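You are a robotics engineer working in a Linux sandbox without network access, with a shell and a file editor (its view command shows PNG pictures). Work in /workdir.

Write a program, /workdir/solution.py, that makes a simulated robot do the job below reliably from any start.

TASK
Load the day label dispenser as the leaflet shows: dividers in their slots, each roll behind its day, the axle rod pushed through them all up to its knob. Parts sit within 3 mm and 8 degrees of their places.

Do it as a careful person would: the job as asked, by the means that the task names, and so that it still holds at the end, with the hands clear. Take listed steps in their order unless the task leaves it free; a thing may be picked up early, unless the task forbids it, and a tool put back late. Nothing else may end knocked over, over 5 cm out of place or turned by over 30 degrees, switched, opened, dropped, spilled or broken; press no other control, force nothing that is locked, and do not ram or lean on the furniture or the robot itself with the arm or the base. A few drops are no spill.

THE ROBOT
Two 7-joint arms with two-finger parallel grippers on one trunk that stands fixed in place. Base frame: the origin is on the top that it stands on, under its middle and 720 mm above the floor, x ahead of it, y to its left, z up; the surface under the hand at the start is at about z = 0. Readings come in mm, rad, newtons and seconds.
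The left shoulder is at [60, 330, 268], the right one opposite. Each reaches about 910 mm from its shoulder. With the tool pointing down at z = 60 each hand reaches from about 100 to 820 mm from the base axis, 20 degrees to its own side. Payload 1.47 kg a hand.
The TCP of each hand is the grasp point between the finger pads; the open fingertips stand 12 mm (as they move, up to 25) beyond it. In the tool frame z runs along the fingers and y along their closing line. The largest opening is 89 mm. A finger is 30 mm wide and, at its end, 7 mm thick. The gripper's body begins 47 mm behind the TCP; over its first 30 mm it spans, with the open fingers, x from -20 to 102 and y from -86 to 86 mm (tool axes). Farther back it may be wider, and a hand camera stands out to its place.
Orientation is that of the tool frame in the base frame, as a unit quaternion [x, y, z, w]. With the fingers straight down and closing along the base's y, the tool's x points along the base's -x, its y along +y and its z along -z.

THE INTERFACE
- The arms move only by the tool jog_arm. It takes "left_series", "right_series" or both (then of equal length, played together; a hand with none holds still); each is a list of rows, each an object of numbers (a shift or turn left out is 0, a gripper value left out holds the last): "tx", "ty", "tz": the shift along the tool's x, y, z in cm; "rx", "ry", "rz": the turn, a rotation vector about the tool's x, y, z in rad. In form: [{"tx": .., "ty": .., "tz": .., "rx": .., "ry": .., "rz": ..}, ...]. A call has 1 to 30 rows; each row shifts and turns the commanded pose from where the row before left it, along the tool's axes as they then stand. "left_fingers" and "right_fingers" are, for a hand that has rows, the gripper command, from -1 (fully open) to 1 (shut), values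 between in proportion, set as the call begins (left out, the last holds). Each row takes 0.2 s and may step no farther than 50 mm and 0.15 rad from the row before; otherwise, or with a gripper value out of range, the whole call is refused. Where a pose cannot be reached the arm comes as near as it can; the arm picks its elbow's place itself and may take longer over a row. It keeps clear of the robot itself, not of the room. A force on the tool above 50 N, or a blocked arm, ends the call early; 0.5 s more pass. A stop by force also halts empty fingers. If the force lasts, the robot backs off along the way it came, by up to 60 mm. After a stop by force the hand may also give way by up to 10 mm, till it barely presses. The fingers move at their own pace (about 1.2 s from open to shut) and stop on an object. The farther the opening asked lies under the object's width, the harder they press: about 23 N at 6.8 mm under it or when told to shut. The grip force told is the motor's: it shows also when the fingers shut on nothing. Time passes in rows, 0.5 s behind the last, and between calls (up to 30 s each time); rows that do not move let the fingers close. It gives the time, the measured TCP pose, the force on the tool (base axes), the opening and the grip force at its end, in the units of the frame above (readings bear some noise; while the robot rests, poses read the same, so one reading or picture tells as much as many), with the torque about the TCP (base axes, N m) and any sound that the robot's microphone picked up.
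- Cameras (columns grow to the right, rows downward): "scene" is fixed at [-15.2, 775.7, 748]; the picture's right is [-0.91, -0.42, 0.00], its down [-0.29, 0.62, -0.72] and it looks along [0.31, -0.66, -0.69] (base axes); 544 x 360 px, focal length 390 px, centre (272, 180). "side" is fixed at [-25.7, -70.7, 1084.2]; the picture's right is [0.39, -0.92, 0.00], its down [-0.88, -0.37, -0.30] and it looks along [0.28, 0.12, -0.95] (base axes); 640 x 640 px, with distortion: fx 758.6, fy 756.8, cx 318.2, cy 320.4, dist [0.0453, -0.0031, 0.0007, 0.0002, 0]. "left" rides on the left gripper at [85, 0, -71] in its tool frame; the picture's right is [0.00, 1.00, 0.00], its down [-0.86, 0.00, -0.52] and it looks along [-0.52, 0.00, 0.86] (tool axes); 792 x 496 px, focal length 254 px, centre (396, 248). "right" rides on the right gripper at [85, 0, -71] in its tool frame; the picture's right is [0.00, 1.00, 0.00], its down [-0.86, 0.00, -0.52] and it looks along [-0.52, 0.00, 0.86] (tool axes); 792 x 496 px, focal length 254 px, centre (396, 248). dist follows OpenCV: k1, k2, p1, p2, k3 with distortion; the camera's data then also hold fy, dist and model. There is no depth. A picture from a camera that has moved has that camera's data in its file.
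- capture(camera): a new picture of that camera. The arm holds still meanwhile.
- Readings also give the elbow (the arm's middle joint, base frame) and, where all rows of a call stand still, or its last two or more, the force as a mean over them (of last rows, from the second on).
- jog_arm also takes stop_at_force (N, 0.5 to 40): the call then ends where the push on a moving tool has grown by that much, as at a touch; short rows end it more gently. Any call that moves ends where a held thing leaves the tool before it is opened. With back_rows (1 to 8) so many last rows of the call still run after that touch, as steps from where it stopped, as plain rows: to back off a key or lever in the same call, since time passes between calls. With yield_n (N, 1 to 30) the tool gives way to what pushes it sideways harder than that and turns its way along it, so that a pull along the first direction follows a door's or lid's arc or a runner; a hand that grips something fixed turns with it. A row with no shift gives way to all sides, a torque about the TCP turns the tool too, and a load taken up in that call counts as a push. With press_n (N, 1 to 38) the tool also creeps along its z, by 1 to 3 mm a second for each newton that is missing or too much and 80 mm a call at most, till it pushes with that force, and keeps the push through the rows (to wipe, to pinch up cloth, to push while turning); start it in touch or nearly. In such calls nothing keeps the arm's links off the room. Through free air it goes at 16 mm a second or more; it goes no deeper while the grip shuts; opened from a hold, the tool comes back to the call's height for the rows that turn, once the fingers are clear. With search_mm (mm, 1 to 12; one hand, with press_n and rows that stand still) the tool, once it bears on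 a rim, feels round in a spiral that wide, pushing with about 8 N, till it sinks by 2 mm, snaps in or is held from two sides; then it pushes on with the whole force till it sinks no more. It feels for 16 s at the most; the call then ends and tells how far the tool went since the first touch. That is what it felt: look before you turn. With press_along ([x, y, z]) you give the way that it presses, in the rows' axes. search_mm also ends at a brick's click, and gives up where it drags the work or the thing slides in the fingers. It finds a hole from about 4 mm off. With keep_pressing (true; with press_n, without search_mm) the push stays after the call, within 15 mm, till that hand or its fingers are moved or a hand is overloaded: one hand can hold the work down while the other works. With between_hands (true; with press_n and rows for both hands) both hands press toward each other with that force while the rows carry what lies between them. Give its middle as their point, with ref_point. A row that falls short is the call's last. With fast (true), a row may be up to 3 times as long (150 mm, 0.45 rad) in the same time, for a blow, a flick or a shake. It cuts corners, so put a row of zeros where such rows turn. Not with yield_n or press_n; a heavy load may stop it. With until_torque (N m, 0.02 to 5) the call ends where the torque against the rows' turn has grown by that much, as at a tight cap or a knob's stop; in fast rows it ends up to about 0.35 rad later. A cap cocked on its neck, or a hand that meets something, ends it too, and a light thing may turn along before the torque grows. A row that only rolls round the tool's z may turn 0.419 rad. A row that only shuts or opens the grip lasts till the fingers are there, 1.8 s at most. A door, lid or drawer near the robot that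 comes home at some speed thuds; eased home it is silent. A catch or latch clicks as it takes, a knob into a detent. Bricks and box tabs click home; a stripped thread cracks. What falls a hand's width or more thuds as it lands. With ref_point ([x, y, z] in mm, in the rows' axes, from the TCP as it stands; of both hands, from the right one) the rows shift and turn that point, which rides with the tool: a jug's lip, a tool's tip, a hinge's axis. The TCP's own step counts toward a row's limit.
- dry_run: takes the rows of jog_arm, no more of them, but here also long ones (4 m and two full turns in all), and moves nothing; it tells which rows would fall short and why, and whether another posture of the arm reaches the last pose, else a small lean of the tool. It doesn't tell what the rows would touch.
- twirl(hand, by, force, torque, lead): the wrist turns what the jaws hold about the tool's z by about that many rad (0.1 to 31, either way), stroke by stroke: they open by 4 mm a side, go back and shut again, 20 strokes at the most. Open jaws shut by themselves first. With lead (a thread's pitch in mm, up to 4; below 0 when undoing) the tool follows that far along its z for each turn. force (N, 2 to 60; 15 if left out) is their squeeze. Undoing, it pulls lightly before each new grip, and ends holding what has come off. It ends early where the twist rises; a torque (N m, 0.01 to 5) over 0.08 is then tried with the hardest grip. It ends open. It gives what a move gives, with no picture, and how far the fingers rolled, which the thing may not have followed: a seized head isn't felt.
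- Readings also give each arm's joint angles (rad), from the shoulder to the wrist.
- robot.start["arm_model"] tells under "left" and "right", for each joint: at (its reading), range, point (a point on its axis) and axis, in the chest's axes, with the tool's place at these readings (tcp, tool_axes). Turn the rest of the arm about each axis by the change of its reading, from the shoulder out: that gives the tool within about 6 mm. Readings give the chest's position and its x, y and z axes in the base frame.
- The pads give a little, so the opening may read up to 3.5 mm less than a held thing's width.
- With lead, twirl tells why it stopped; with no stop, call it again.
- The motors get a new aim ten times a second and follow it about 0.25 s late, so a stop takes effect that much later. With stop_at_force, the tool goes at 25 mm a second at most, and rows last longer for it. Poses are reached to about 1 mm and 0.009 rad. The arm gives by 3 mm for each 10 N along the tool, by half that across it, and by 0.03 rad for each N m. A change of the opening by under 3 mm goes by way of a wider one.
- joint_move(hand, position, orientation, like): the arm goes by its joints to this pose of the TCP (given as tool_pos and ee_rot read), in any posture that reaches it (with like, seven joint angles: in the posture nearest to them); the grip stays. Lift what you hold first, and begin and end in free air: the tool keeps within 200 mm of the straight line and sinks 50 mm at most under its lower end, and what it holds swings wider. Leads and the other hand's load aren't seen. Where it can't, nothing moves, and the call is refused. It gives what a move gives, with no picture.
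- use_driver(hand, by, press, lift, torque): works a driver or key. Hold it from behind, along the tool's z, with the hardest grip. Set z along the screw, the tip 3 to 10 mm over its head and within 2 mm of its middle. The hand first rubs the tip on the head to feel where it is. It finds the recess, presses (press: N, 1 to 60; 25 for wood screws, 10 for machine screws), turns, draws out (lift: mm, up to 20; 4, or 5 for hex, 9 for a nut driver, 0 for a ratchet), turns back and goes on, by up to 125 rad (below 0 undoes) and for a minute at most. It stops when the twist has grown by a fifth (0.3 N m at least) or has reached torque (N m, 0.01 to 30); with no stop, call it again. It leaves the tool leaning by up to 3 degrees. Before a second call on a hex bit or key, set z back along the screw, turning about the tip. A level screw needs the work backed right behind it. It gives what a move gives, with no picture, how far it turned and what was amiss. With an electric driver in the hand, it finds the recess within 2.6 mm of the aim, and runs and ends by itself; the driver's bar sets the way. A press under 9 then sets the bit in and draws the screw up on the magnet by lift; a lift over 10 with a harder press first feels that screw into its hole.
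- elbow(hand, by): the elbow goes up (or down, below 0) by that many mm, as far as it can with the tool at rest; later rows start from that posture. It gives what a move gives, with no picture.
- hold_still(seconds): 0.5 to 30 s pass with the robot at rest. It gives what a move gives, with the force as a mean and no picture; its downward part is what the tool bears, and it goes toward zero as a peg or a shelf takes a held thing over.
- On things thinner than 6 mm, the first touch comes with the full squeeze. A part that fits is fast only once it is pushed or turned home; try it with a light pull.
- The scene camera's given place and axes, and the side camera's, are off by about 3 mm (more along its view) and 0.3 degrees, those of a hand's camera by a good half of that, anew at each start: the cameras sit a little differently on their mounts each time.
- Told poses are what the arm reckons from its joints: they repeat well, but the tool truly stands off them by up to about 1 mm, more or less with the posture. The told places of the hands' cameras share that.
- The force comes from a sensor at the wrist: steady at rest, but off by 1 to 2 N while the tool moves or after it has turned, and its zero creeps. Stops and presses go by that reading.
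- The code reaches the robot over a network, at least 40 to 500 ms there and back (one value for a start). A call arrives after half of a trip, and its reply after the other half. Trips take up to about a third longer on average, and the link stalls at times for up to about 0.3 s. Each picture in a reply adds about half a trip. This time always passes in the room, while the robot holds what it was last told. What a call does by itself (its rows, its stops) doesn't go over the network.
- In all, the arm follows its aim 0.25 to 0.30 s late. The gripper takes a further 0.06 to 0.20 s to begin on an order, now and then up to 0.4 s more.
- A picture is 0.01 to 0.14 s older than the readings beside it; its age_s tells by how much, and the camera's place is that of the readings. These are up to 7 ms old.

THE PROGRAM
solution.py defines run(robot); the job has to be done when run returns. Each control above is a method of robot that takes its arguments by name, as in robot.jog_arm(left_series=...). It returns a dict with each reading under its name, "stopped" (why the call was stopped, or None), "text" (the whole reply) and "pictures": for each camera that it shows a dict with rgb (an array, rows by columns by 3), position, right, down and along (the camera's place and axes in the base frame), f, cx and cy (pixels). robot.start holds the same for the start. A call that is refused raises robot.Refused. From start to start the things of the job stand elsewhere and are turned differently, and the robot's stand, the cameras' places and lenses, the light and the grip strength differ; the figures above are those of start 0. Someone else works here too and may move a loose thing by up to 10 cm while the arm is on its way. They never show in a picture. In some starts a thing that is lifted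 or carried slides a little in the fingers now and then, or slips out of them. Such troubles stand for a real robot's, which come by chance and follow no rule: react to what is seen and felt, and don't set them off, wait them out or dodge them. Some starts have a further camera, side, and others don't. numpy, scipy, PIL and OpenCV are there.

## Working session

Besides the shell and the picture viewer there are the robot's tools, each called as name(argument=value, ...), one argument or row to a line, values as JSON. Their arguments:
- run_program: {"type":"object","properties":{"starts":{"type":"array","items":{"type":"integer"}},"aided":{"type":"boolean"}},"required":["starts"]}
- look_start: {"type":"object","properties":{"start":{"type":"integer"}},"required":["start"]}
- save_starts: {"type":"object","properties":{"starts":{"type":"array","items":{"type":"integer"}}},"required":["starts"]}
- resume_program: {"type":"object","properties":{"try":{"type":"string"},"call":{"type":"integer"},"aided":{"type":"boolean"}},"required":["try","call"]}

Start 0 reads:
t: 0.0
left_tool_pos: [355.9, 339.5, 334.6]
left_ee_rot: [0.0, 1.0, 0.001, -0.001]
left_wrist_force: [0.0, 0.0, 0.0]
left_torque: [0.0, 0.0, 0.0]
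left_grip_width: 88.8
left_grip_force: 0.0
left_joint angles: [-0.777, -0.744, 0.496, 2.272, 0.326, 1.552, 2.738]
left_elbow: [-40.0, 197.0, 515.0]
right_tool_pos: [462.2, -23.5, 350.3]
right_ee_rot: [0.0, 1.0, 0.0, 0.0]
right_wrist_force: [0.0, 0.0, 0.0]
right_torque: [0.0, 0.0, 0.0]
right_grip_width: 88.8
right_grip_force: 0.1
right_joint angles: [0.487, 0.099, 0.176, 1.573, -0.017, 1.47, -2.478]
right_elbow: [127.0, -284.0, 554.1]
chest position: [0.1, -0.0, 267.8]
chest axes: [[1.0, 0.0, 0.0], [0.0, 1.0, 0.0], [0.0, 0.0, 1.0]]
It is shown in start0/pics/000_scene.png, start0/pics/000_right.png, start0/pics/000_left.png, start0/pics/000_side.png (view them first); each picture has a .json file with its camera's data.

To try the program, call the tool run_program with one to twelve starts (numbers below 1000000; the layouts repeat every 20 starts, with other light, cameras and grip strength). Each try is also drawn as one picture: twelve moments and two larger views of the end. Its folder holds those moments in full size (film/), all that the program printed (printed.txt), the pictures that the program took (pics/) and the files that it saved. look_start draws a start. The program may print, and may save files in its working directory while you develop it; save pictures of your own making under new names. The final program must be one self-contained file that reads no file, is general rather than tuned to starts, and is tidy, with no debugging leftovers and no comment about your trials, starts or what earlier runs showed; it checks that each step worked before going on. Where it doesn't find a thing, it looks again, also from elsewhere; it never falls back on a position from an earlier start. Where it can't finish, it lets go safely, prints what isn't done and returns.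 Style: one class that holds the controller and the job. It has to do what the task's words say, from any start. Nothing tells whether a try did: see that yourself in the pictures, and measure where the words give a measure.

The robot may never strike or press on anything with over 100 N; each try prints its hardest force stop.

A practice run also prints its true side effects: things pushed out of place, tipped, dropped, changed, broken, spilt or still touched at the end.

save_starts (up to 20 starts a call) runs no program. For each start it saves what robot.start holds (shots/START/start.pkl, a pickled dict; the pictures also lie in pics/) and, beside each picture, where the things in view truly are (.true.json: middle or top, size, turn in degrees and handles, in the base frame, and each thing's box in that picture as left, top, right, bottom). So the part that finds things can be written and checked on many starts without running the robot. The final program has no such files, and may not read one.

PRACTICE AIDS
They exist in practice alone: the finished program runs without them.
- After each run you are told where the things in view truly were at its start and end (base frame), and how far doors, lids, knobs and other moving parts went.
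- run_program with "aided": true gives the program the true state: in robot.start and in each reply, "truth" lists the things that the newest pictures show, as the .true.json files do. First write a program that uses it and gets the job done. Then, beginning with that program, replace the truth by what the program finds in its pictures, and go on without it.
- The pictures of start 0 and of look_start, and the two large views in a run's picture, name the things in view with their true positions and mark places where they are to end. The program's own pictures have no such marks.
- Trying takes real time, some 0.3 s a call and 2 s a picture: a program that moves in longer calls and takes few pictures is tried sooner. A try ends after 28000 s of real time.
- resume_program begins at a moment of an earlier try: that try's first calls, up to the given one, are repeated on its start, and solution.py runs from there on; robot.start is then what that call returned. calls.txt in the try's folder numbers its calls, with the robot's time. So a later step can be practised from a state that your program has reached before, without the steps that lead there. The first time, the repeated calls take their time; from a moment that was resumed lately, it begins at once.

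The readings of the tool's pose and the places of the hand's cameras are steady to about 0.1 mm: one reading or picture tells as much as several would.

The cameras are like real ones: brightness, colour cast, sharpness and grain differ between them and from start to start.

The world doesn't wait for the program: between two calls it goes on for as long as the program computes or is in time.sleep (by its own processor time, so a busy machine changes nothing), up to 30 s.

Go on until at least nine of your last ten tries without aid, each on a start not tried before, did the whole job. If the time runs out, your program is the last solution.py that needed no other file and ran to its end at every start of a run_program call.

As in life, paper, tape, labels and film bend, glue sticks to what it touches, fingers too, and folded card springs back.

```bash
cd /workdir; ls -laR . | head -60; nproc; free -g; python3 -c "import cv2, scipy, numpy; print(cv2.__version__, scipy.__version__, numpy.__version__)"
```

```text
.:
total 16
drwxr-xr-x  4 agent agent 4096 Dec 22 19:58 .
drwxr-xr-x 22 root  root  4096 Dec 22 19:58 ..
drwxr-xr-x  2 agent agent 4096 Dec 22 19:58 pics
drwxr-xr-x  3 agent agent 4096 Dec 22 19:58 start0

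./pics:
total 8
drwxr-xr-x 2 agent agent 4096 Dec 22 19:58 .
drwxr-xr-x 4 agent agent 4096 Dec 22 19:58 ..

./start0:
total 12
drwxr-xr-x 3 agent agent 4096 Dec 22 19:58 .
drwxr-xr-x 4 agent agent 4096 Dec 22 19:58 ..
drwxr-xr-x 2 agent agent 4096 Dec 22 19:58 pics

./start0/pics:
total 2104
drwxr-xr-x 2 agent agent   4096 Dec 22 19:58 .
drwxr-xr-x 3 agent agent   4096 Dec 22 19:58 ..
-rw-r--r-- 1 agent agent    192 Jan  1  1970 000_left.json
-rw-r--r-- 1 agent agent 644464 Jan  1  1970 000_left.png
-rw-r--r-- 1 agent agent    194 Jan  1  1970 000_right.json
-rw-r--r-- 1 agent agent 531750 Jan  1  1970 000_right.png
-rw-r--r-- 1 agent agent    195 Jan  1  1970 000_scene.json
-rw-r--r-- 1 agent agent 359840 Jan  1  1970 000_scene.png
-rw-r--r-- 1 agent agent    272 Jan  1  1970 000_side.json
-rw-r--r-- 1 agent agent 589458 Jan  1  1970 000_side.png
2
               total        used        free      shared  buff/cache   available
Mem:               3           0           3           0           0           3
Swap:              0           0           0
4.12.0 1.16.1 2.3.5
```

View /workdir/start0/pics/000_scene.png

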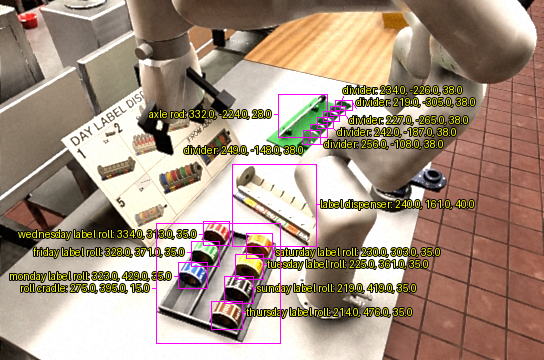

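View /workdir/start0/pics/000_right.png

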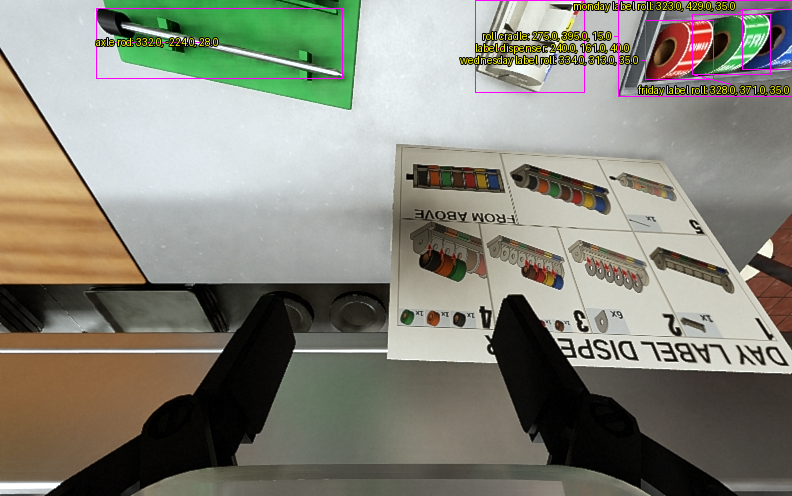

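View /workdir/start0/pics/000_left.png

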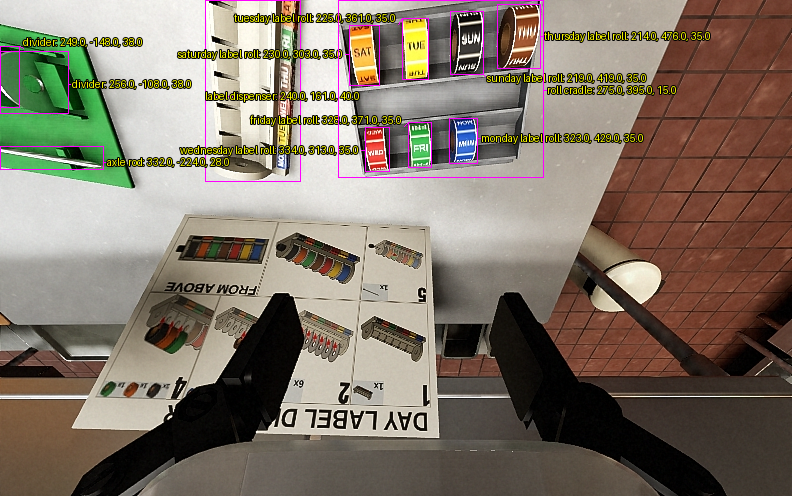

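View /workdir/start0/pics/000_side.png

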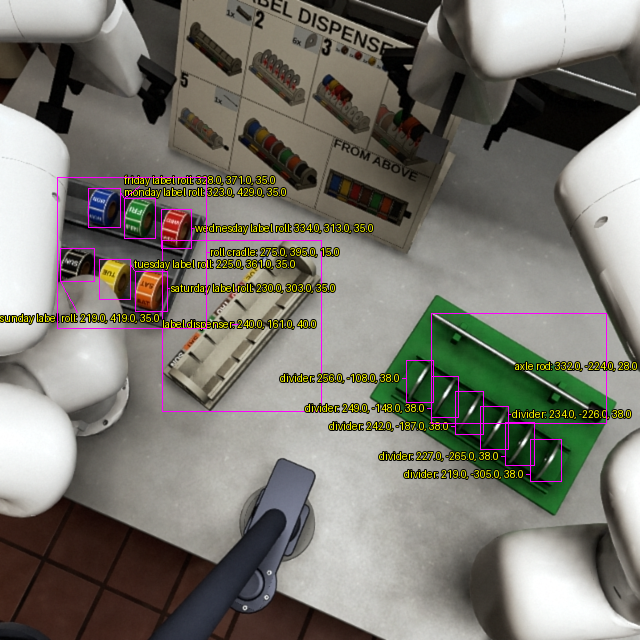

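save_starts(
  starts=[0,1,2,3,4,5,6,7,8,9,10,11,12,13,14,15,16,17,18,19],
)

```text
shots/0: start.pkl, pics/000_scene.true.json, pics/000_right.true.json, pics/000_left.true.json, pics/000_side.true.json
shots/1: start.pkl, pics/000_scene.true.json, pics/000_right.true.json, pics/000_left.true.json, pics/000_side.true.json
shots/2: start.pkl, pics/000_scene.true.json, pics/000_right.true.json, pics/000_left.true.json, pics/000_side.true.json
shots/3: start.pkl, pics/000_scene.true.json, pics/000_right.true.json, pics/000_left.true.json, pics/000_side.true.json
shots/4: start.pkl, pics/000_scene.true.json, pics/000_right.true.json, pics/000_left.true.json, pics/000_side.true.json
shots/5: start.pkl, pics/000_scene.true.json, pics/000_right.true.json, pics/000_left.true.json, pics/000_side.true.json
shots/6: start.pkl, pics/000_scene.true.json, pics/000_right.true.json, pics/000_left.true.json, pics/000_side.true.json
shots/7: start.pkl, pics/000_scene.true.json, pics/000_right.true.json, pics/000_left.true.json, pics/000_side.true.json
shots/8: start.pkl, pics/000_scene.true.json, pics/000_right.true.json, pics/000_left.true.json, pics/000_side.true.json
shots/9: start.pkl, pics/000_scene.true.json, pics/000_right.true.json, pics/000_left.true.json, pics/000_side.true.json
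shots/10: start.pkl, pics/000_scene.true.json, pics/000_right.true.json, pics/000_left.true.json, pics/000_side.true.json
shots/11: start.pkl, pics/000_scene.true.json, pics/000_right.true.json, pics/000_left.true.json, pics/000_side.true.json
shots/12: start.pkl, pics/000_scene.true.json, pics/000_right.true.json, pics/000_left.true.json, pics/000_side.true.json
shots/13: start.pkl, pics/000_scene.true.json, pics/000_right.true.json, pics/000_left.true.json, pics/000_side.true.json
shots/14: start.pkl, pics/000_scene.true.json, pics/000_right.true.json, pics/000_left.true.json, pics/000_side.true.json
shots/15: start.pkl, pics/000_scene.true.json, pics/000_right.true.json, pics/000_left.true.json, pics/000_side.true.json
shots/16: start.pkl, pics/000_scene.true.json, pics/000_right.true.json, pics/000_left.true.json, pics/000_side.true.json
shots/17: start.pkl, pics/000_scene.true.json, pics/000_right.true.json, pics/000_left.true.json, pics/000_side.true.json
shots/18: start.pkl, pics/000_scene.true.json, pics/000_right.true.json, pics/000_left.true.json, pics/000_side.true.json
shots/19: start.pkl, pics/000_scene.true.json, pics/000_right.true.json, pics/000_left.true.json, pics/000_side.true.json
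```

```bash
cd /workdir; cat start0/pics/*.json; ls -R shots | head -40
```

```text
{"position": [271.5, 339.4, 405.1], "right": [0.0013, 1.0, 0.0012], "down": [0.8567, -0.0018, 0.5159], "along": [0.5159, 0.0004, -0.8567], "f": 253.9, "cx": 396.0, "cy": 248.0, "age_s": 0.079}{"position": [378.0, -24.3, 420.5], "right": [0.0011, 1.0, -0.0002], "down": [0.8556, -0.0008, 0.5176], "along": [0.5176, -0.0008, -0.8556], "f": 253.9, "cx": 396.0, "cy": 248.0, "age_s": 0.079}{"position": [-15.2, 775.7, 748.0], "right": [-0.907, -0.4212, 0.0], "down": [-0.2901, 0.6247, -0.7249], "along": [0.3053, -0.6575, -0.6888], "f": 389.8, "cx": 272.0, "cy": 180.0, "age_s": 0.071}{"position": [-25.7, -70.7, 1084.2], "right": [0.3888, -0.9213, 0.0], "down": [-0.8786, -0.3707, -0.301], "along": [0.2773, 0.117, -0.9536], "f": 758.6, "cx": 318.2, "cy": 320.4, "fy": 756.8, "dist": [0.0453, -0.0031, 0.0007, 0.0002, 0], "model": "radial", "age_s": 0.078}shots:
0
1
10
11
12
13
14
15
16
17
18
19
2
3
4
5
6
7
8
9

shots/0:
pics
start.pkl

shots/0/pics:
000_left.json
000_left.png
000_left.true.json
000_right.json
000_right.png
000_right.true.json
000_scene.json
000_scene.png
000_scene.true.json
000_side.json
000_side.png
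000_side.true.json
```

```bash
cd /workdir; cat shots/0/pics/000_scene.true.json; echo; python3 -c "
import pickle
d=pickle.load(open('shots/0/start.pkl','rb'))
for k,v in d.items():
    if k=='pictures':
        for c,p in v.items(): print(c,{a:(b.shape if a=='rgb' else b) for a,b in p.items()})
    else: print(k,repr(v))
"
```

```text
{"time_s": 0.0, "things": [{"name": "label dispenser", "centre": [240.0, 161.0, 40.0], "size": [257.0, 90.0, 79.0], "yaw": 164.0, "tilt": 0, "foot_top_z": [0.0, 79.0], "box": [232, 164, 316, 246]}, {"name": "monday label roll", "centre": [323.0, 429.0, 35.0], "size": [54.0, 54.0, 25.0], "yaw": 5.0, "tilt": 90, "foot_top_z": [7.0, 63.0], "box": [178, 262, 207, 288]}, {"name": "tuesday label roll", "centre": [225.0, 361.0, 35.0], "size": [54.0, 54.0, 25.0], "yaw": 5.0, "tilt": 90, "foot_top_z": [7.0, 63.0], "box": [235, 254, 263, 279]}, {"name": "wednesday label roll", "centre": [334.0, 313.0, 35.0], "size": [54.0, 54.0, 25.0], "yaw": 5.0, "tilt": 90, "foot_top_z": [7.0, 63.0], "box": [203, 221, 229, 245]}, {"name": "thursday label roll", "centre": [214.0, 476.0, 35.0], "size": [54.0, 54.0, 25.0], "yaw": 5.0, "tilt": 90, "foot_top_z": [7.0, 63.0], "box": [211, 301, 242, 329]}, {"name": "friday label roll", "centre": [328.0, 371.0, 35.0], "size": [54.0, 54.0, 25.0], "yaw": 5.0, "tilt": 90, "foot_top_z": [7.0, 63.0], "box": [191, 241, 219, 266]}, {"name": "saturday label roll", "centre": [230.0, 303.0, 35.0], "size": [54.0, 54.0, 25.0], "yaw": 5.0, "tilt": 90, "foot_top_z": [7.0, 63.0], "box": [246, 233, 272, 258]}, {"name": "sunday label roll", "centre": [219.0, 419.0, 35.0], "size": [54.0, 54.0, 25.0], "yaw": 5.0, "tilt": 90, "foot_top_z": [7.0, 63.0], "box": [224, 276, 253, 303]}, {"name": "divider", "centre": [256.0, -108.0, 38.0], "size":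 [3.0, 64.0, 59.0], "yaw": -101.0, "tilt": 2, "foot_top_z": [8.0, 67.0], "box": [303, 130, 320, 144]}, {"name": "divider", "centre": [249.0, -148.0, 38.0], "size": [3.0, 64.0, 59.0], "yaw": -101.0, "tilt": 2, "foot_top_z": [8.0, 67.0], "box": [310, 124, 327, 137]}, {"name": "divider", "centre": [242.0, -187.0, 38.0], "size": [3.0, 64.0, 59.0], "yaw": -101.0, "tilt": 2, "foot_top_z": [8.0, 67.0], "box": [317, 117, 333, 128]}, {"name": "divider", "centre": [234.0, -226.0, 38.0], "size": [3.0, 64.0, 59.0], "yaw": -101.0, "tilt": 2, "foot_top_z": [8.0, 67.0], "box": [323, 111, 339, 121]}, {"name": "divider", "centre": [227.0, -265.0, 38.0], "size": [3.0, 64.0, 59.0], "yaw": -101.0, "tilt": 2, "foot_top_z": [8.0, 67.0], "box": [330, 106, 345, 115]}, {"name": "divider", "centre": [219.0, -305.0, 38.0], "size": [3.0, 64.0, 59.0], "yaw": -101.0, "tilt": 2, "foot_top_z": [8.0, 67.0], "box": [335, 100, 352, 110]}, {"name": "axle rod", "centre": [332.0, -224.0, 28.0], "size": [24.0, 24.0, 274.0], "yaw": 169.0, "tilt": 90, "foot_top_z": [15.0, 42.0], "box": [278, 94, 327, 137]}, {"name": "roll cradle", "centre": [275.0, 395.0, 15.0], "size": [230.0, 190.0, 30.0], "yaw": -85.0, "tilt": 0, "foot_top_z": [0.0, 30.0], "box": [156, 223, 280, 343]}]}
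stopped None
text 't: 0.0\nleft_tool_pos: [355.9, 339.5, 334.6]\nleft_ee_rot: [0.0, 1.0, 0.001, -0.001]\nleft_wrist_force: [0.0, 0.0, 0.0]\nleft_torque: [0.0, 0.0, 0.0]\nleft_grip_width: 88.8\nleft_grip_force: 0.0\nleft_joint angles: [-0.777, -0.744, 0.496, 2.272, 0.326, 1.552, 2.738]\nleft_elbow: [-40.0, 197.0, 515.0]\nright_tool_pos: [462.2, -23.5, 350.3]\nright_ee_rot: [0.0, 1.0, 0.0, 0.0]\nright_wrist_force: [0.0, 0.0, 0.0]\nright_torque: [0.0, 0.0, 0.0]\nright_grip_width: 88.8\nright_grip_force: 0.1\nright_joint angles: [0.487, 0.099, 0.176, 1.573, -0.017, 1.47, -2.478]\nright_elbow: [127.0, -284.0, 554.1]\nchest position: [0.1, -0.0, 267.8]\nchest axes: [[1.0, 0.0, 0.0], [0.0, 1.0, 0.0], [0.0, 0.0, 1.0]]'
t 0.0
left_tool_pos [355.9, 339.5, 334.6]
left_ee_rot [0.0, 1.0, 0.001, -0.001]
left_wrist_force [0.0, 0.0, 0.0]
left_torque [0.0, 0.0, 0.0]
left_grip_width 88.8
left_grip_force 0.0
left_joint angles [-0.777, -0.744, 0.496, 2.272, 0.326, 1.552, 2.738]
left_elbow [-40.0, 197.0, 515.0]
right_tool_pos [462.2, -23.5, 350.3]
right_ee_rot [0.0, 1.0, 0.0, 0.0]
right_wrist_force [0.0, 0.0, 0.0]
right_torque [0.0, 0.0, 0.0]
right_grip_width 88.8
right_grip_force 0.1
right_joint angles [0.487, 0.099, 0.176, 1.573, -0.017, 1.47, -2.478]
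right_elbow [127.0, -284.0, 554.1]
chest position [0.1, -0.0, 267.8]
chest axes [[1.0, 0.0, 0.0], [0.0, 1.0, 0.0], [0.0, 0.0, 1.0]]
scene {'position': array([-15.2, 775.7, 748. ]), 'right': array([-0.907 , -0.4212,  0.    ]), 'down': array([-0.2901,  0.6247, -0.7249]), 'along': array([ 0.3053, -0.6575, -0.6888]), 'f': 389.8, 'cx': 272.0, 'cy': 180.0, 'age_s': 0.071, 'rgb': (360, 544, 3)}
right {'position': array([378. , -24.3, 420.5]), 'right': array([ 1.1e-03,  1.0e+00, -2.0e-04]), 'down': array([ 8.556e-01, -8.000e-04,  5.176e-01]), 'along': array([ 5.176e-01, -8.000e-04, -8.556e-01]), 'f': 253.9, 'cx': 396.0, 'cy': 248.0, 'age_s': 0.079, 'rgb': (496, 792, 3)}
left {'position': array([271.5, 339.4, 405.1]), 'right': array([0.0013, 1.    , 0.0012]), 'down': array([ 0.8567, -0.0018,  0.5159]), 'along': array([ 5.159e-01,  4.000e-04, -8.567e-01]), 'f': 253.9, 'cx': 396.0, 'cy': 248.0, 'age_s': 0.079, 'rgb': (496, 792, 3)}
side {'position': array([ -25.7,  -70.7, 1084.2]), 'right': array([ 0.3888, -0.9213,  0.    ]), 'down': array([-0.8786, -0.3707, -0.301 ]), 'along': array([ 0.2773,  0.117 , -0.9536]), 'f': 758.6, 'cx': 318.2, 'cy': 320.4, 'fy': 756.8, 'dist': array([ 0.0453, -0.0031,  0.0007,  0.0002,  0.    ]), 'model': 'radial', 'age_s': 0.078, 'rgb': (640, 640, 3)}
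arm_model {'left': {'at': [-0.7758, -0.74368, 0.49602, 2.27172, 0.32585, 1.5516, 2.73807], 'range': [[-3.05433, 3.05433], [-2.02458, 2.05949], [-3.05433, 3.05433], [-0.05236, 3.15905], [-3.05433, 3.05433], [-1.65806, 3.10669], [-3.05433, 3.05433]], 'point': [[60.0, 330.0, 0.0], [60.0, 330.0, 0.0], [-81.6, 191.1, 215.7], [-39.8, 197.0, 246.9], [286.2, 309.1, 313.6], [286.2, 309.1, 313.6], [356.0, 339.1, 216.5]], 'axis': [[0.0, 0.0, -1.0], [-0.7003, 0.7138, 0.0], [0.4833, 0.4741, -0.736], [-0.3659, 0.8731, 0.3222], [-0.9195, -0.3926, 0.0196], [-0.3926, 0.9197, 0.0022], [0.0013, -0.0018, 1.0]], 'slides': [False, False, False, False, False, False, False], 'tcp': [355.8, 339.4, 66.7], 'tool_axes': [[-1.0, 0.0001, 0.0013], [0.0001, 1.0, 0.0018], [-0.0013, 0.0018, -1.0]]}, 'right': {'at': [0.48642, 0.09966, 0.17645, 1.57307, -0.0178, 1.46992, -2.47802], 'range': [[-3.05433, 3.05433], [-2.02458, 2.05949], [-3.05433, 3.05433], [-0.05236, 3.15905], [-3.05433, 3.05433], [-1.65806, 3.10669], [-3.05433, 3.05433]], 'point': [[60.0, -330.0, 0.0], [60.0, -330.0, 0.0], [85.8, -316.4, 291.6], [126.9, -284.2, 286.4], [402.3, -70.5, 329.2], [402.3, -70.5, 329.2], [462.2, -23.6, 232.2]], 'axis': [[0.0, 0.0, 1.0], [-0.4675, 0.884, 0.0], [0.088, 0.0465, 0.995], [-0.6147, 0.7886, 0.0175], [0.7836, 0.6131, -0.1003], [-0.6162, 0.7876, -0.0002], [0.0005, 0.0001, -1.0]], 'slides': [False, False, False, False, False, False, False], 'tcp': [462.3, -23.6, 82.4], 'tool_axes': [[-1.0, -0.0003, -0.0005], [-0.0003, 1.0, 0.0001], [0.0005, 0.0001, -1.0]]}}
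```

look_start(
  start=1,
)

```text
t: 0.0
left_tool_pos: [395.9, 239.3, 350.4]
left_ee_rot: [-0.001, 1.0, 0.0, 0.001]
left_wrist_force: [0.0, 0.0, 0.0]
left_torque: [0.0, 0.0, 0.0]
left_grip_width: 88.8
left_grip_force: 0.1
left_joint angles: [1.457, -0.75, -0.787, 2.079, -0.506, 1.634, -2.353]
left_elbow: [77.0, 505.8, 508.0]
right_tool_pos: [449.7, -109.5, 270.0]
right_ee_rot: [0.0, 1.0, 0.0, 0.0]
right_wrist_force: [0.0, 0.0, 0.0]
right_torque: [0.0, 0.0, 0.0]
right_grip_width: 88.8
right_grip_force: 0.1
right_joint angles: [0.522, -0.098, -0.007, 2.026, 0.0, 1.211, -2.627]
right_elbow: [81.1, -318.0, 565.0]
chest position: [0.1, -0.1, 268.1]
chest axes: [[1.0, 0.0, 0.0], [0.0, 1.0, 0.0], [0.0, 0.0, 1.0]]
pictures: runs/002_start1/pics/000_scene.png, runs/002_start1/pics/000_right.png, runs/002_start1/pics/000_left.png, runs/002_start1/pics/000_side.png
```

```bash
cd /workdir; mkdir -p tools tmp; cat > tools/lay.py <<'E'
import pickle,json,glob,numpy as np
for s in range(20):
    d=pickle.load(open(f'shots/{s}/start.pkl','rb'))
    T={}
    for f in glob.glob(f'shots/{s}/pics/*.true.json'):
        for t in json.load(open(f))['things']:
            T[(t['name'],tuple(t['centre']))]=t
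    print('START',s,list(d['pictures']), d['left_tool_pos'],d['right_tool_pos'],'chest',d['chest position'], 'scene',d['pictures']['scene']['position'], d['pictures']['scene']['rgb'].shape, d['pictures']['left']['rgb'].shape, d['pictures']['left']['f'])
    for (n,c),t in T.items():
        if n in('label dispenser','axle rod','roll cradle'): print('   ',n,c,t['size'],t['yaw'],t['tilt'],t['foot_top_z'])
    print('    div',[(c,t['yaw'],t['tilt']) for (n,c),t in T.items() if n=='divider'][::5], sum(n=='divider' for n,c in T))
    print('    rolls',[(n[:3],c[0],c[1]) for (n,c),t in T.items() if 'label roll' in n])
    print('    other',[n for n,c in T if n not in ('label dispenser','axle rod','roll cradle','divider') and 'label roll' not in n])
E
python3 tools/lay.py
```

```text
START 0 ['scene', 'right', 'left', 'side'] [355.9, 339.5, 334.6] [462.2, -23.5, 350.3] chest [0.1, -0.0, 267.8] scene [-15.2 775.7 748. ] (360, 544, 3) (496, 792, 3) 253.9
    label dispenser (240.0, 161.0, 40.0) [257.0, 90.0, 79.0] 164.0 0 [0.0, 79.0]
    axle rod (332.0, -224.0, 28.0) [24.0, 24.0, 274.0] 169.0 90 [15.0, 42.0]
    roll cradle (275.0, 395.0, 15.0) [230.0, 190.0, 30.0] -85.0 0 [0.0, 30.0]
    div [((256.0, -108.0, 38.0), -101.0, 2), ((219.0, -305.0, 38.0), -101.0, 2)] 6
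    rolls [('mon', 323.0, 429.0), ('tue', 225.0, 361.0), ('wed', 334.0, 313.0), ('thu', 214.0, 476.0), ('fri', 328.0, 371.0), ('sat', 230.0, 303.0), ('sun', 219.0, 419.0)]
    other []
START 1 ['scene', 'right', 'left', 'side'] [395.9, 239.3, 350.4] [449.7, -109.5, 270.0] chest [0.1, -0.1, 268.1] scene [759.2 559.8 720.2] (360, 544, 3) (496, 792, 3) 253.9
    label dispenser (223.0, 80.0, 40.0) [257.0, 90.0, 79.0] -102.0 0 [0.0, 79.0]
    axle rod (311.0, -233.0, 28.0) [24.0, 24.0, 274.0] 176.0 90 [15.0, 42.0]
    div [((223.0, -127.0, 38.0), -94.0, 2), ((209.0, -326.0, 38.0), -94.0, 2)] 6
    rolls [('mon', 346.0, 380.0), ('tue', 236.0, 333.0), ('wed', 333.0, 264.0), ('thu', 248.0, 448.0), ('fri', 340.0, 322.0), ('sat', 230.0, 275.0), ('sun', 242.0, 391.0)]
    other ['day label leaflet']
START 2 ['scene', 'right', 'left', 'side'] [363.6, 286.2, 327.1] [387.2, -60.4, 269.6] chest [0.1, -0.1, 267.8] scene [-122.4  484.8  943.1] (360, 544, 3) (496, 792, 3) 253.9
    label dispenser (217.0, 94.0, 40.0) [257.0, 90.0, 79.0] -76.0 0 [0.0, 79.0]
    axle rod (359.0, -224.0, 28.0) [24.0, 24.0, 274.0] -180.0 90 [15.0, 42.0]
    div [((263.0, -124.0, 38.0), -90.0, 2), ((263.0, -324.0, 38.0), -90.0, 2)] 6
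    rolls [('mon', 327.0, 414.0), ('tue', 223.0, 356.0), ('wed', 327.0, 298.0), ('thu', 223.0, 472.0), ('fri', 327.0, 356.0), ('sat', 223.0, 298.0), ('sun', 223.0, 414.0)]
    other ['day label leaflet']
START 3 ['scene', 'right', 'left', 'side'] [351.6, 413.1, 327.8] [462.8, -8.5, 348.7] chest [0.0, 0.0, 268.2] scene [ 473.9 -590.6  703.7] (360, 544, 3) (496, 792, 3) 253.9
    label dispenser (282.0, 141.0, 40.0) [257.0, 90.0, 79.0] 58.0 0 [0.0, 79.0]
    axle rod (311.0, -159.0, 28.0) [24.0, 24.0, 274.0] -179.0 90 [15.0, 42.0]
    roll cradle (268.0, 425.0, 15.0) [230.0, 190.0, 30.0] -90.0 0 [0.0, 30.0]
    div [((214.0, -60.0, 38.0), -89.0, 2), ((216.0, -260.0, 38.0), -89.0, 2)] 6
    rolls [('mon', 319.0, 454.0), ('tue', 215.0, 396.0), ('wed', 319.0, 338.0), ('thu', 215.0, 512.0), ('fri', 319.0, 396.0), ('sat', 215.0, 338.0), ('sun', 215.0, 454.0)]
    other []
START 4 ['scene', 'right', 'left', 'side'] [440.1, 291.4, 272.7] [462.2, -16.6, 285.1] chest [0.1, 0.1, 267.9] scene [ 304.4 -716.4  680.4] (360, 544, 3) (496, 792, 3) 253.9
    label dispenser (232.0, 134.0, 40.0) [257.0, 90.0, 79.0] 174.0 0 [0.0, 79.0]
    axle rod (326.0, -222.0, 28.0) [24.0, 24.0, 274.0] 174.0 90 [15.0, 42.0]
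    div [((240.0, -113.0, 38.0), -96.0, 2), ((221.0, -312.0, 38.0), -96.0, 2)] 6
    rolls [('mon', 344.0, 398.0), ('tue', 236.0, 348.0), ('wed', 335.0, 282.0), ('thu', 244.0, 463.0), ('fri', 339.0, 340.0), ('sat', 232.0, 290.0), ('sun', 240.0, 405.0)]
    other ['day label leaflet']
START 5 ['scene', 'right', 'left', 'side'] [437.1, 341.0, 296.3] [381.1, -89.5, 345.9] chest [0.0, 0.0, 268.0] scene [930.8 -86.9 758.5] (360, 544, 3) (496, 792, 3) 253.9
    label dispenser (235.0, 118.0, 40.0) [257.0, 90.0, 79.0] 141.0 0 [0.0, 79.0]
    axle rod (330.0, -227.0, 28.0) [24.0, 24.0, 274.0] 174.0 90 [15.0, 42.0]
    div [((244.0, -118.0, 38.0), -96.0, 2), ((225.0, -317.0, 38.0), -96.0, 2)] 6
    rolls [('mon', 320.0, 404.0), ('tue', 212.0, 354.0), ('wed', 311.0, 288.0), ('thu', 220.0, 470.0), ('fri', 315.0, 346.0), ('sat', 207.0, 296.0), ('sun', 216.0, 412.0)]
    other ['day label leaflet']
START 6 ['scene', 'right', 'left', 'side'] [337.2, 316.3, 358.6] [390.7, -27.4, 325.5] chest [-0.2, -0.1, 268.0] scene [875.6 240.5 847. ] (360, 544, 3) (496, 792, 3) 253.9
    label dispenser (239.0, 125.0, 40.0) [257.0, 90.0, 79.0] 29.0 0 [0.0, 79.0]
    axle rod (342.0, -223.0, 28.0) [24.0, 24.0, 274.0] 178.0 90 [15.0, 42.0]
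    div [((250.0, -119.0, 38.0), -92.0, 2), ((243.0, -319.0, 38.0), -92.0, 2)] 6
    rolls [('mon', 326.0, 435.0), ('tue', 224.0, 374.0), ('wed', 329.0, 319.0), ('thu', 221.0, 490.0), ('fri', 328.0, 377.0), ('sat', 225.0, 316.0), ('sun', 222.0, 432.0)]
    other ['day label leaflet']
START 7 ['scene', 'right', 'left', 'side'] [102.3, 728.5, 330.8] [462.2, -22.2, 341.7] chest [0.1, 0.0, 267.8] scene [-99.6  15.7 787.4] (360, 544, 3) (496, 792, 3) 253.9
    label dispenser (255.0, 142.0, 40.0) [257.0, 90.0, 79.0] -74.0 0 [0.0, 79.0]
    axle rod (309.0, -174.0, 28.0) [24.0, 24.0, 274.0] 180.0 90 [15.0, 42.0]
    div [((213.0, -74.0, 38.0), -90.0, 2), ((213.0, -274.0, 38.0), -90.0, 2)] 6
    rolls [('mon', 306.0, 473.0), ('tue', 204.0, 412.0), ('wed', 310.0, 357.0), ('thu', 200.0, 528.0), ('fri', 308.0, 415.0), ('sat', 206.0, 354.0), ('sun', 202.0, 470.0)]
    other ['day label leaflet']
START 8 ['scene', 'right', 'left', 'side'] [379.0, 264.7, 339.0] [383.9, -77.0, 320.4] chest [0.0, 0.0, 268.0] scene [ 778.3 -441.6  737.6] (360, 544, 3) (496, 792, 3) 253.9
    label dispenser (244.0, 89.0, 40.0) [257.0, 90.0, 79.0] -83.0 0 [0.0, 79.0]
    axle rod (349.0, -227.0, 28.0) [24.0, 24.0, 274.0] 176.0 90 [15.0, 42.0]
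    div [((260.0, -121.0, 38.0), -94.0, 2), ((248.0, -321.0, 38.0), -94.0, 2)] 6
    rolls [('mon', 308.0, 397.0), ('tue', 202.0, 343.0), ('wed', 304.0, 281.0), ('thu', 207.0, 459.0), ('fri', 306.0, 339.0), ('sat', 200.0, 285.0), ('sun', 204.0, 401.0)]
    other ['day label leaflet']
START 9 ['scene', 'right', 'left', 'side'] [360.6, 290.2, 317.7] [381.0, -90.8, 302.1] chest [-0.1, 0.0, 268.0] scene [820.  199.7 873.3] (360, 544, 3) (496, 792, 3) 253.9
    label dispenser (243.0, 100.0, 40.0) [257.0, 90.0, 79.0] 153.0 0 [0.0, 79.0]
    axle rod (332.0, -213.0, 28.0) [24.0, 24.0, 274.0] -174.0 90 [15.0, 42.0]
    roll cradle (268.0, 375.0, 15.0) [230.0, 190.0, 30.0] -95.0 0 [0.0, 30.0]
    div [((227.0, -123.0, 38.0), -84.0, 2), ((247.0, -322.0, 38.0), -84.0, 2)] 6
    rolls [('mon', 322.0, 400.0), ('tue', 213.0, 351.0), ('wed', 312.0, 284.0), ('thu', 223.0, 466.0), ('fri', 317.0, 342.0), ('sat', 208.0, 293.0), ('sun', 218.0, 409.0)]
    other []
START 10 ['scene', 'right', 'left', 'side'] [368.5, 279.9, 349.5] [385.5, -66.4, 355.9] chest [0.1, -0.1, 267.9] scene [-59.4 511.5 947.2] (360, 544, 3) (496, 792, 3) 253.9
    label dispenser (315.0, 85.0, 40.0) [257.0, 90.0, 79.0] -85.0 0 [0.0, 79.0]
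    axle rod (333.0, -219.0, 28.0) [24.0, 24.0, 274.0] 178.0 90 [15.0, 42.0]
    div [((241.0, -116.0, 38.0), -92.0, 2), ((234.0, -316.0, 38.0), -92.0, 2)] 6
    rolls [('mon', 332.0, 403.0), ('tue', 224.0, 353.0), ('wed', 324.0, 288.0), ('thu', 233.0, 468.0), ('fri', 328.0, 345.0), ('sat', 220.0, 295.0), ('sun', 229.0, 411.0)]
    other ['day label leaflet']
START 11 ['scene', 'right', 'left', 'side'] [283.6, 662.3, 309.1] [390.1, -34.9, 291.9] chest [-0.0, 0.1, 268.0] scene [-489.6 1090.6  852.9] (360, 544, 3) (496, 792, 3) 253.9
    label dispenser (309.0, 110.0, 40.0) [257.0, 90.0, 79.0] -93.0 0 [0.0, 79.0]
    axle rod (335.0, -223.0, 28.0) [24.0, 24.0, 274.0] 172.0 90 [15.0, 42.0]
    div [((255.0, -110.0, 38.0), -98.0, 2), ((226.0, -308.0, 38.0), -98.0, 2)] 6
    rolls [('mon', 340.0, 409.0), ('tue', 233.0, 355.0), ('wed', 335.0, 293.0), ('thu', 238.0, 471.0), ('fri', 337.0, 351.0), ('sat', 231.0, 297.0), ('sun', 236.0, 413.0)]
    other ['day label leaflet']
START 12 ['scene', 'right', 'left', 'side'] [405.2, 224.3, 286.8] [381.4, -91.4, 320.8] chest [-0.1, -0.0, 268.0] scene [803.1 541.2 718.4] (360, 544, 3) (496, 792, 3) 253.9
    label dispenser (258.0, 86.0, 40.0) [257.0, 90.0, 79.0] -94.0 0 [0.0, 79.0]
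    axle rod (312.0, -233.0, 28.0) [24.0, 24.0, 274.0] 176.0 90 [15.0, 42.0]
    div [((223.0, -127.0, 38.0), -94.0, 2), ((211.0, -327.0, 38.0), -94.0, 2)] 6
    rolls [('mon', 309.0, 402.0), ('tue', 201.0, 352.0), ('wed', 300.0, 286.0), ('thu', 210.0, 468.0), ('fri', 305.0, 344.0), ('sat', 197.0, 294.0), ('sun', 206.0, 410.0)]
    other ['day label leaflet']
START 13 ['scene', 'right', 'left', 'side'] [387.2, 367.4, 285.7] [460.4, 48.7, 257.3] chest [0.0, -0.0, 267.9] scene [ 245.6 1148.7  962.5] (360, 544, 3) (496, 792, 3) 253.9
    label dispenser (240.0, 154.0, 40.0) [257.0, 90.0, 79.0] -163.0 0 [0.0, 79.0]
    axle rod (345.0, -155.0, 28.0) [24.0, 24.0, 274.0] -180.0 90 [15.0, 42.0]
    div [((250.0, -55.0, 38.0), -90.0, 2), ((250.0, -255.0, 38.0), -90.0, 2)] 6
    rolls [('mon', 337.0, 458.0), ('tue', 223.0, 423.0), ('wed', 312.0, 344.0), ('thu', 248.0, 537.0), ('fri', 325.0, 401.0), ('sat', 211.0, 367.0), ('sun', 236.0, 480.0)]
    other ['day label leaflet']
START 14 ['scene', 'right', 'left', 'side'] [426.7, 177.9, 271.6] [423.7, -186.6, 301.0] chest [0.0, -0.0, 268.0] scene [-97.9   7.4 787.6] (360, 544, 3) (496, 792, 3) 253.9
    label dispenser (240.0, 36.0, 40.0) [257.0, 90.0, 79.0] 20.0 0 [0.0, 79.0]
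    axle rod (359.0, -274.0, 28.0) [24.0, 24.0, 274.0] -180.0 90 [15.0, 42.0]
    div [((263.0, -174.0, 38.0), -90.0, 2), ((263.0, -374.0, 38.0), -90.0, 2)] 6
    rolls [('mon', 318.0, 333.0), ('tue', 209.0, 285.0), ('wed', 307.0, 218.0), ('thu', 220.0, 401.0), ('fri', 312.0, 276.0), ('sat', 203.0, 228.0), ('sun', 214.0, 343.0)]
    other ['day label leaflet']
START 15 ['scene', 'right', 'left', 'side'] [92.4, 729.8, 340.6] [462.9, 1.1, 253.1] chest [0.1, -0.2, 268.1] scene [514.5 738.4 995.4] (360, 544, 3) (496, 792, 3) 253.9
    label dispenser (172.0, 132.0, 40.0) [257.0, 90.0, 79.0] -78.0 0 [0.0, 79.0]
    axle rod (309.0, -174.0, 28.0) [24.0, 24.0, 274.0] -180.0 90 [15.0, 42.0]
    div [((213.0, -74.0, 38.0), -90.0, 2), ((213.0, -274.0, 38.0), -90.0, 2)] 6
    rolls [('mon', 297.0, 443.0), ('tue', 187.0, 397.0), ('wed', 284.0, 328.0), ('thu', 200.0, 512.0), ('fri', 290.0, 386.0), ('sat', 181.0, 339.0), ('sun', 193.0, 455.0)]
    other ['day label leaflet']
START 16 ['scene', 'right', 'left', 'side'] [442.8, 134.7, 284.3] [355.1, -165.4, 318.9] chest [-0.0, -0.1, 267.9] scene [ 56.7 767.  642.9] (360, 544, 3) (496, 792, 3) 253.9
    label dispenser (254.0, 4.0, 40.0) [257.0, 90.0, 79.0] 143.0 0 [0.0, 79.0]
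    axle rod (343.0, -309.0, 28.0) [24.0, 24.0, 274.0] 178.0 90 [15.0, 42.0]
    div [((252.0, -205.0, 38.0), -92.0, 2), ((244.0, -405.0, 38.0), -92.0, 2)] 6
    rolls [('mon', 318.0, 321.0), ('tue', 212.0, 265.0), ('wed', 315.0, 205.0), ('thu', 215.0, 381.0), ('fri', 316.0, 263.0), ('sat', 211.0, 207.0), ('sun', 214.0, 323.0)]
    other ['day label leaflet']
START 17 ['scene', 'right', 'left', 'side'] [336.1, 318.7, 359.3] [382.2, -86.3, 301.0] chest [0.1, 0.0, 268.0] scene [ 686.9 -517.6  691.9] (360, 544, 3) (496, 792, 3) 253.9
    label dispenser (236.0, 109.0, 40.0) [257.0, 90.0, 79.0] 175.0 0 [0.0, 79.0]
    axle rod (319.0, -191.0, 28.0) [24.0, 24.0, 274.0] -171.0 90 [15.0, 42.0]
    div [((209.0, -107.0, 38.0), -81.0, 2), ((241.0, -305.0, 38.0), -81.0, 2)] 6
    rolls [('mon', 316.0, 415.0), ('tue', 214.0, 354.0), ('wed', 319.0, 299.0), ('thu', 210.0, 470.0), ('fri', 318.0, 357.0), ('sat', 215.0, 296.0), ('sun', 212.0, 412.0)]
    other ['divider rack']
START 18 ['scene', 'right', 'left', 'side'] [387.1, 252.8, 295.5] [461.9, -28.6, 338.2] chest [-0.1, -0.1, 268.1] scene [ 856.1 1038.8 1430.9] (360, 544, 3) (496, 792, 3) 253.9
    label dispenser (321.0, 105.0, 40.0) [257.0, 90.0, 79.0] -80.0 0 [0.0, 79.0]
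    axle rod (325.0, -229.0, 28.0) [24.0, 24.0, 274.0] 170.0 90 [15.0, 42.0]
    div [((249.0, -114.0, 38.0), -100.0, 2), ((214.0, -311.0, 38.0), -100.0, 2)] 6
    rolls [('mon', 328.0, 430.0), ('tue', 219.0, 382.0), ('wed', 317.0, 314.0), ('thu', 230.0, 498.0), ('fri', 323.0, 372.0), ('sat', 214.0, 324.0), ('sun', 225.0, 440.0)]
    other ['day label leaflet']
START 19 ['scene', 'right', 'left', 'side'] [414.6, 468.3, 287.7] [526.6, -22.2, 291.4] chest [-0.1, 0.1, 267.9] scene [1095.  -160.2 1126.7] (360, 544, 3) (496, 792, 3) 253.9
    label dispenser (251.0, 148.0, 40.0) [257.0, 90.0, 79.0] -109.0 0 [0.0, 79.0]
    axle rod (362.0, -177.0, 28.0) [24.0, 24.0, 274.0] 179.0 90 [15.0, 42.0]
    div [((268.0, -76.0, 38.0), -91.0, 2), ((264.0, -276.0, 38.0), -91.0, 2)] 6
    rolls [('mon', 352.0, 485.0), ('tue', 247.0, 429.0), ('wed', 350.0, 369.0), ('thu', 249.0, 545.0), ('fri', 351.0, 427.0), ('sat', 246.0, 371.0), ('sun', 248.0, 487.0)]
    other ['day label leaflet']
```

```bash
cd /workdir; cat > tools/mont.py <<'E'
import sys,cv2,numpy as np
def mont(files,cols,w,out,labels=None):
    ims=[]
    for i,f in enumerate(files):
        im=cv2.imread(f) if isinstance(f,str) else f
        h=int(im.shape[0]*w/im.shape[1])
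        im=cv2.resize(im,(w,h),interpolation=cv2.INTER_AREA if w<im.shape[1] else cv2.INTER_CUBIC)
        lab=labels[i] if labels else (f.split('/')[-1] if isinstance(f,str) else str(i))
        cv2.putText(im,lab,(3,14),0,0.5,(0,0,0),3);cv2.putText(im,lab,(3,14),0,0.5,(0,255,255),1)
        ims.append(im)
    H=max(i.shape[0] for i in ims)
    rows=(len(ims)+cols-1)//cols
    M=np.zeros((rows*H,cols*w,3),np.uint8)
    for i,im in enumerate(ims):
        M[i//cols*H:i//cols*H+im.shape[0],i%cols*w:i%cols*w+w]=im
    cv2.imwrite(out,M)
if __name__=='__main__':
    mont(sys.argv[4:],int(sys.argv[2]),int(sys.argv[3]),sys.argv[1])
E
python3 -c "
import sys; sys.path.insert(0,'tools')
from mont import mont
mont([f'shots/{s}/pics/000_scene.png' for s in range(20)],4,480,'tmp/m.png',[str(s) for s in range(20)])"
```

```text
(no output)
```

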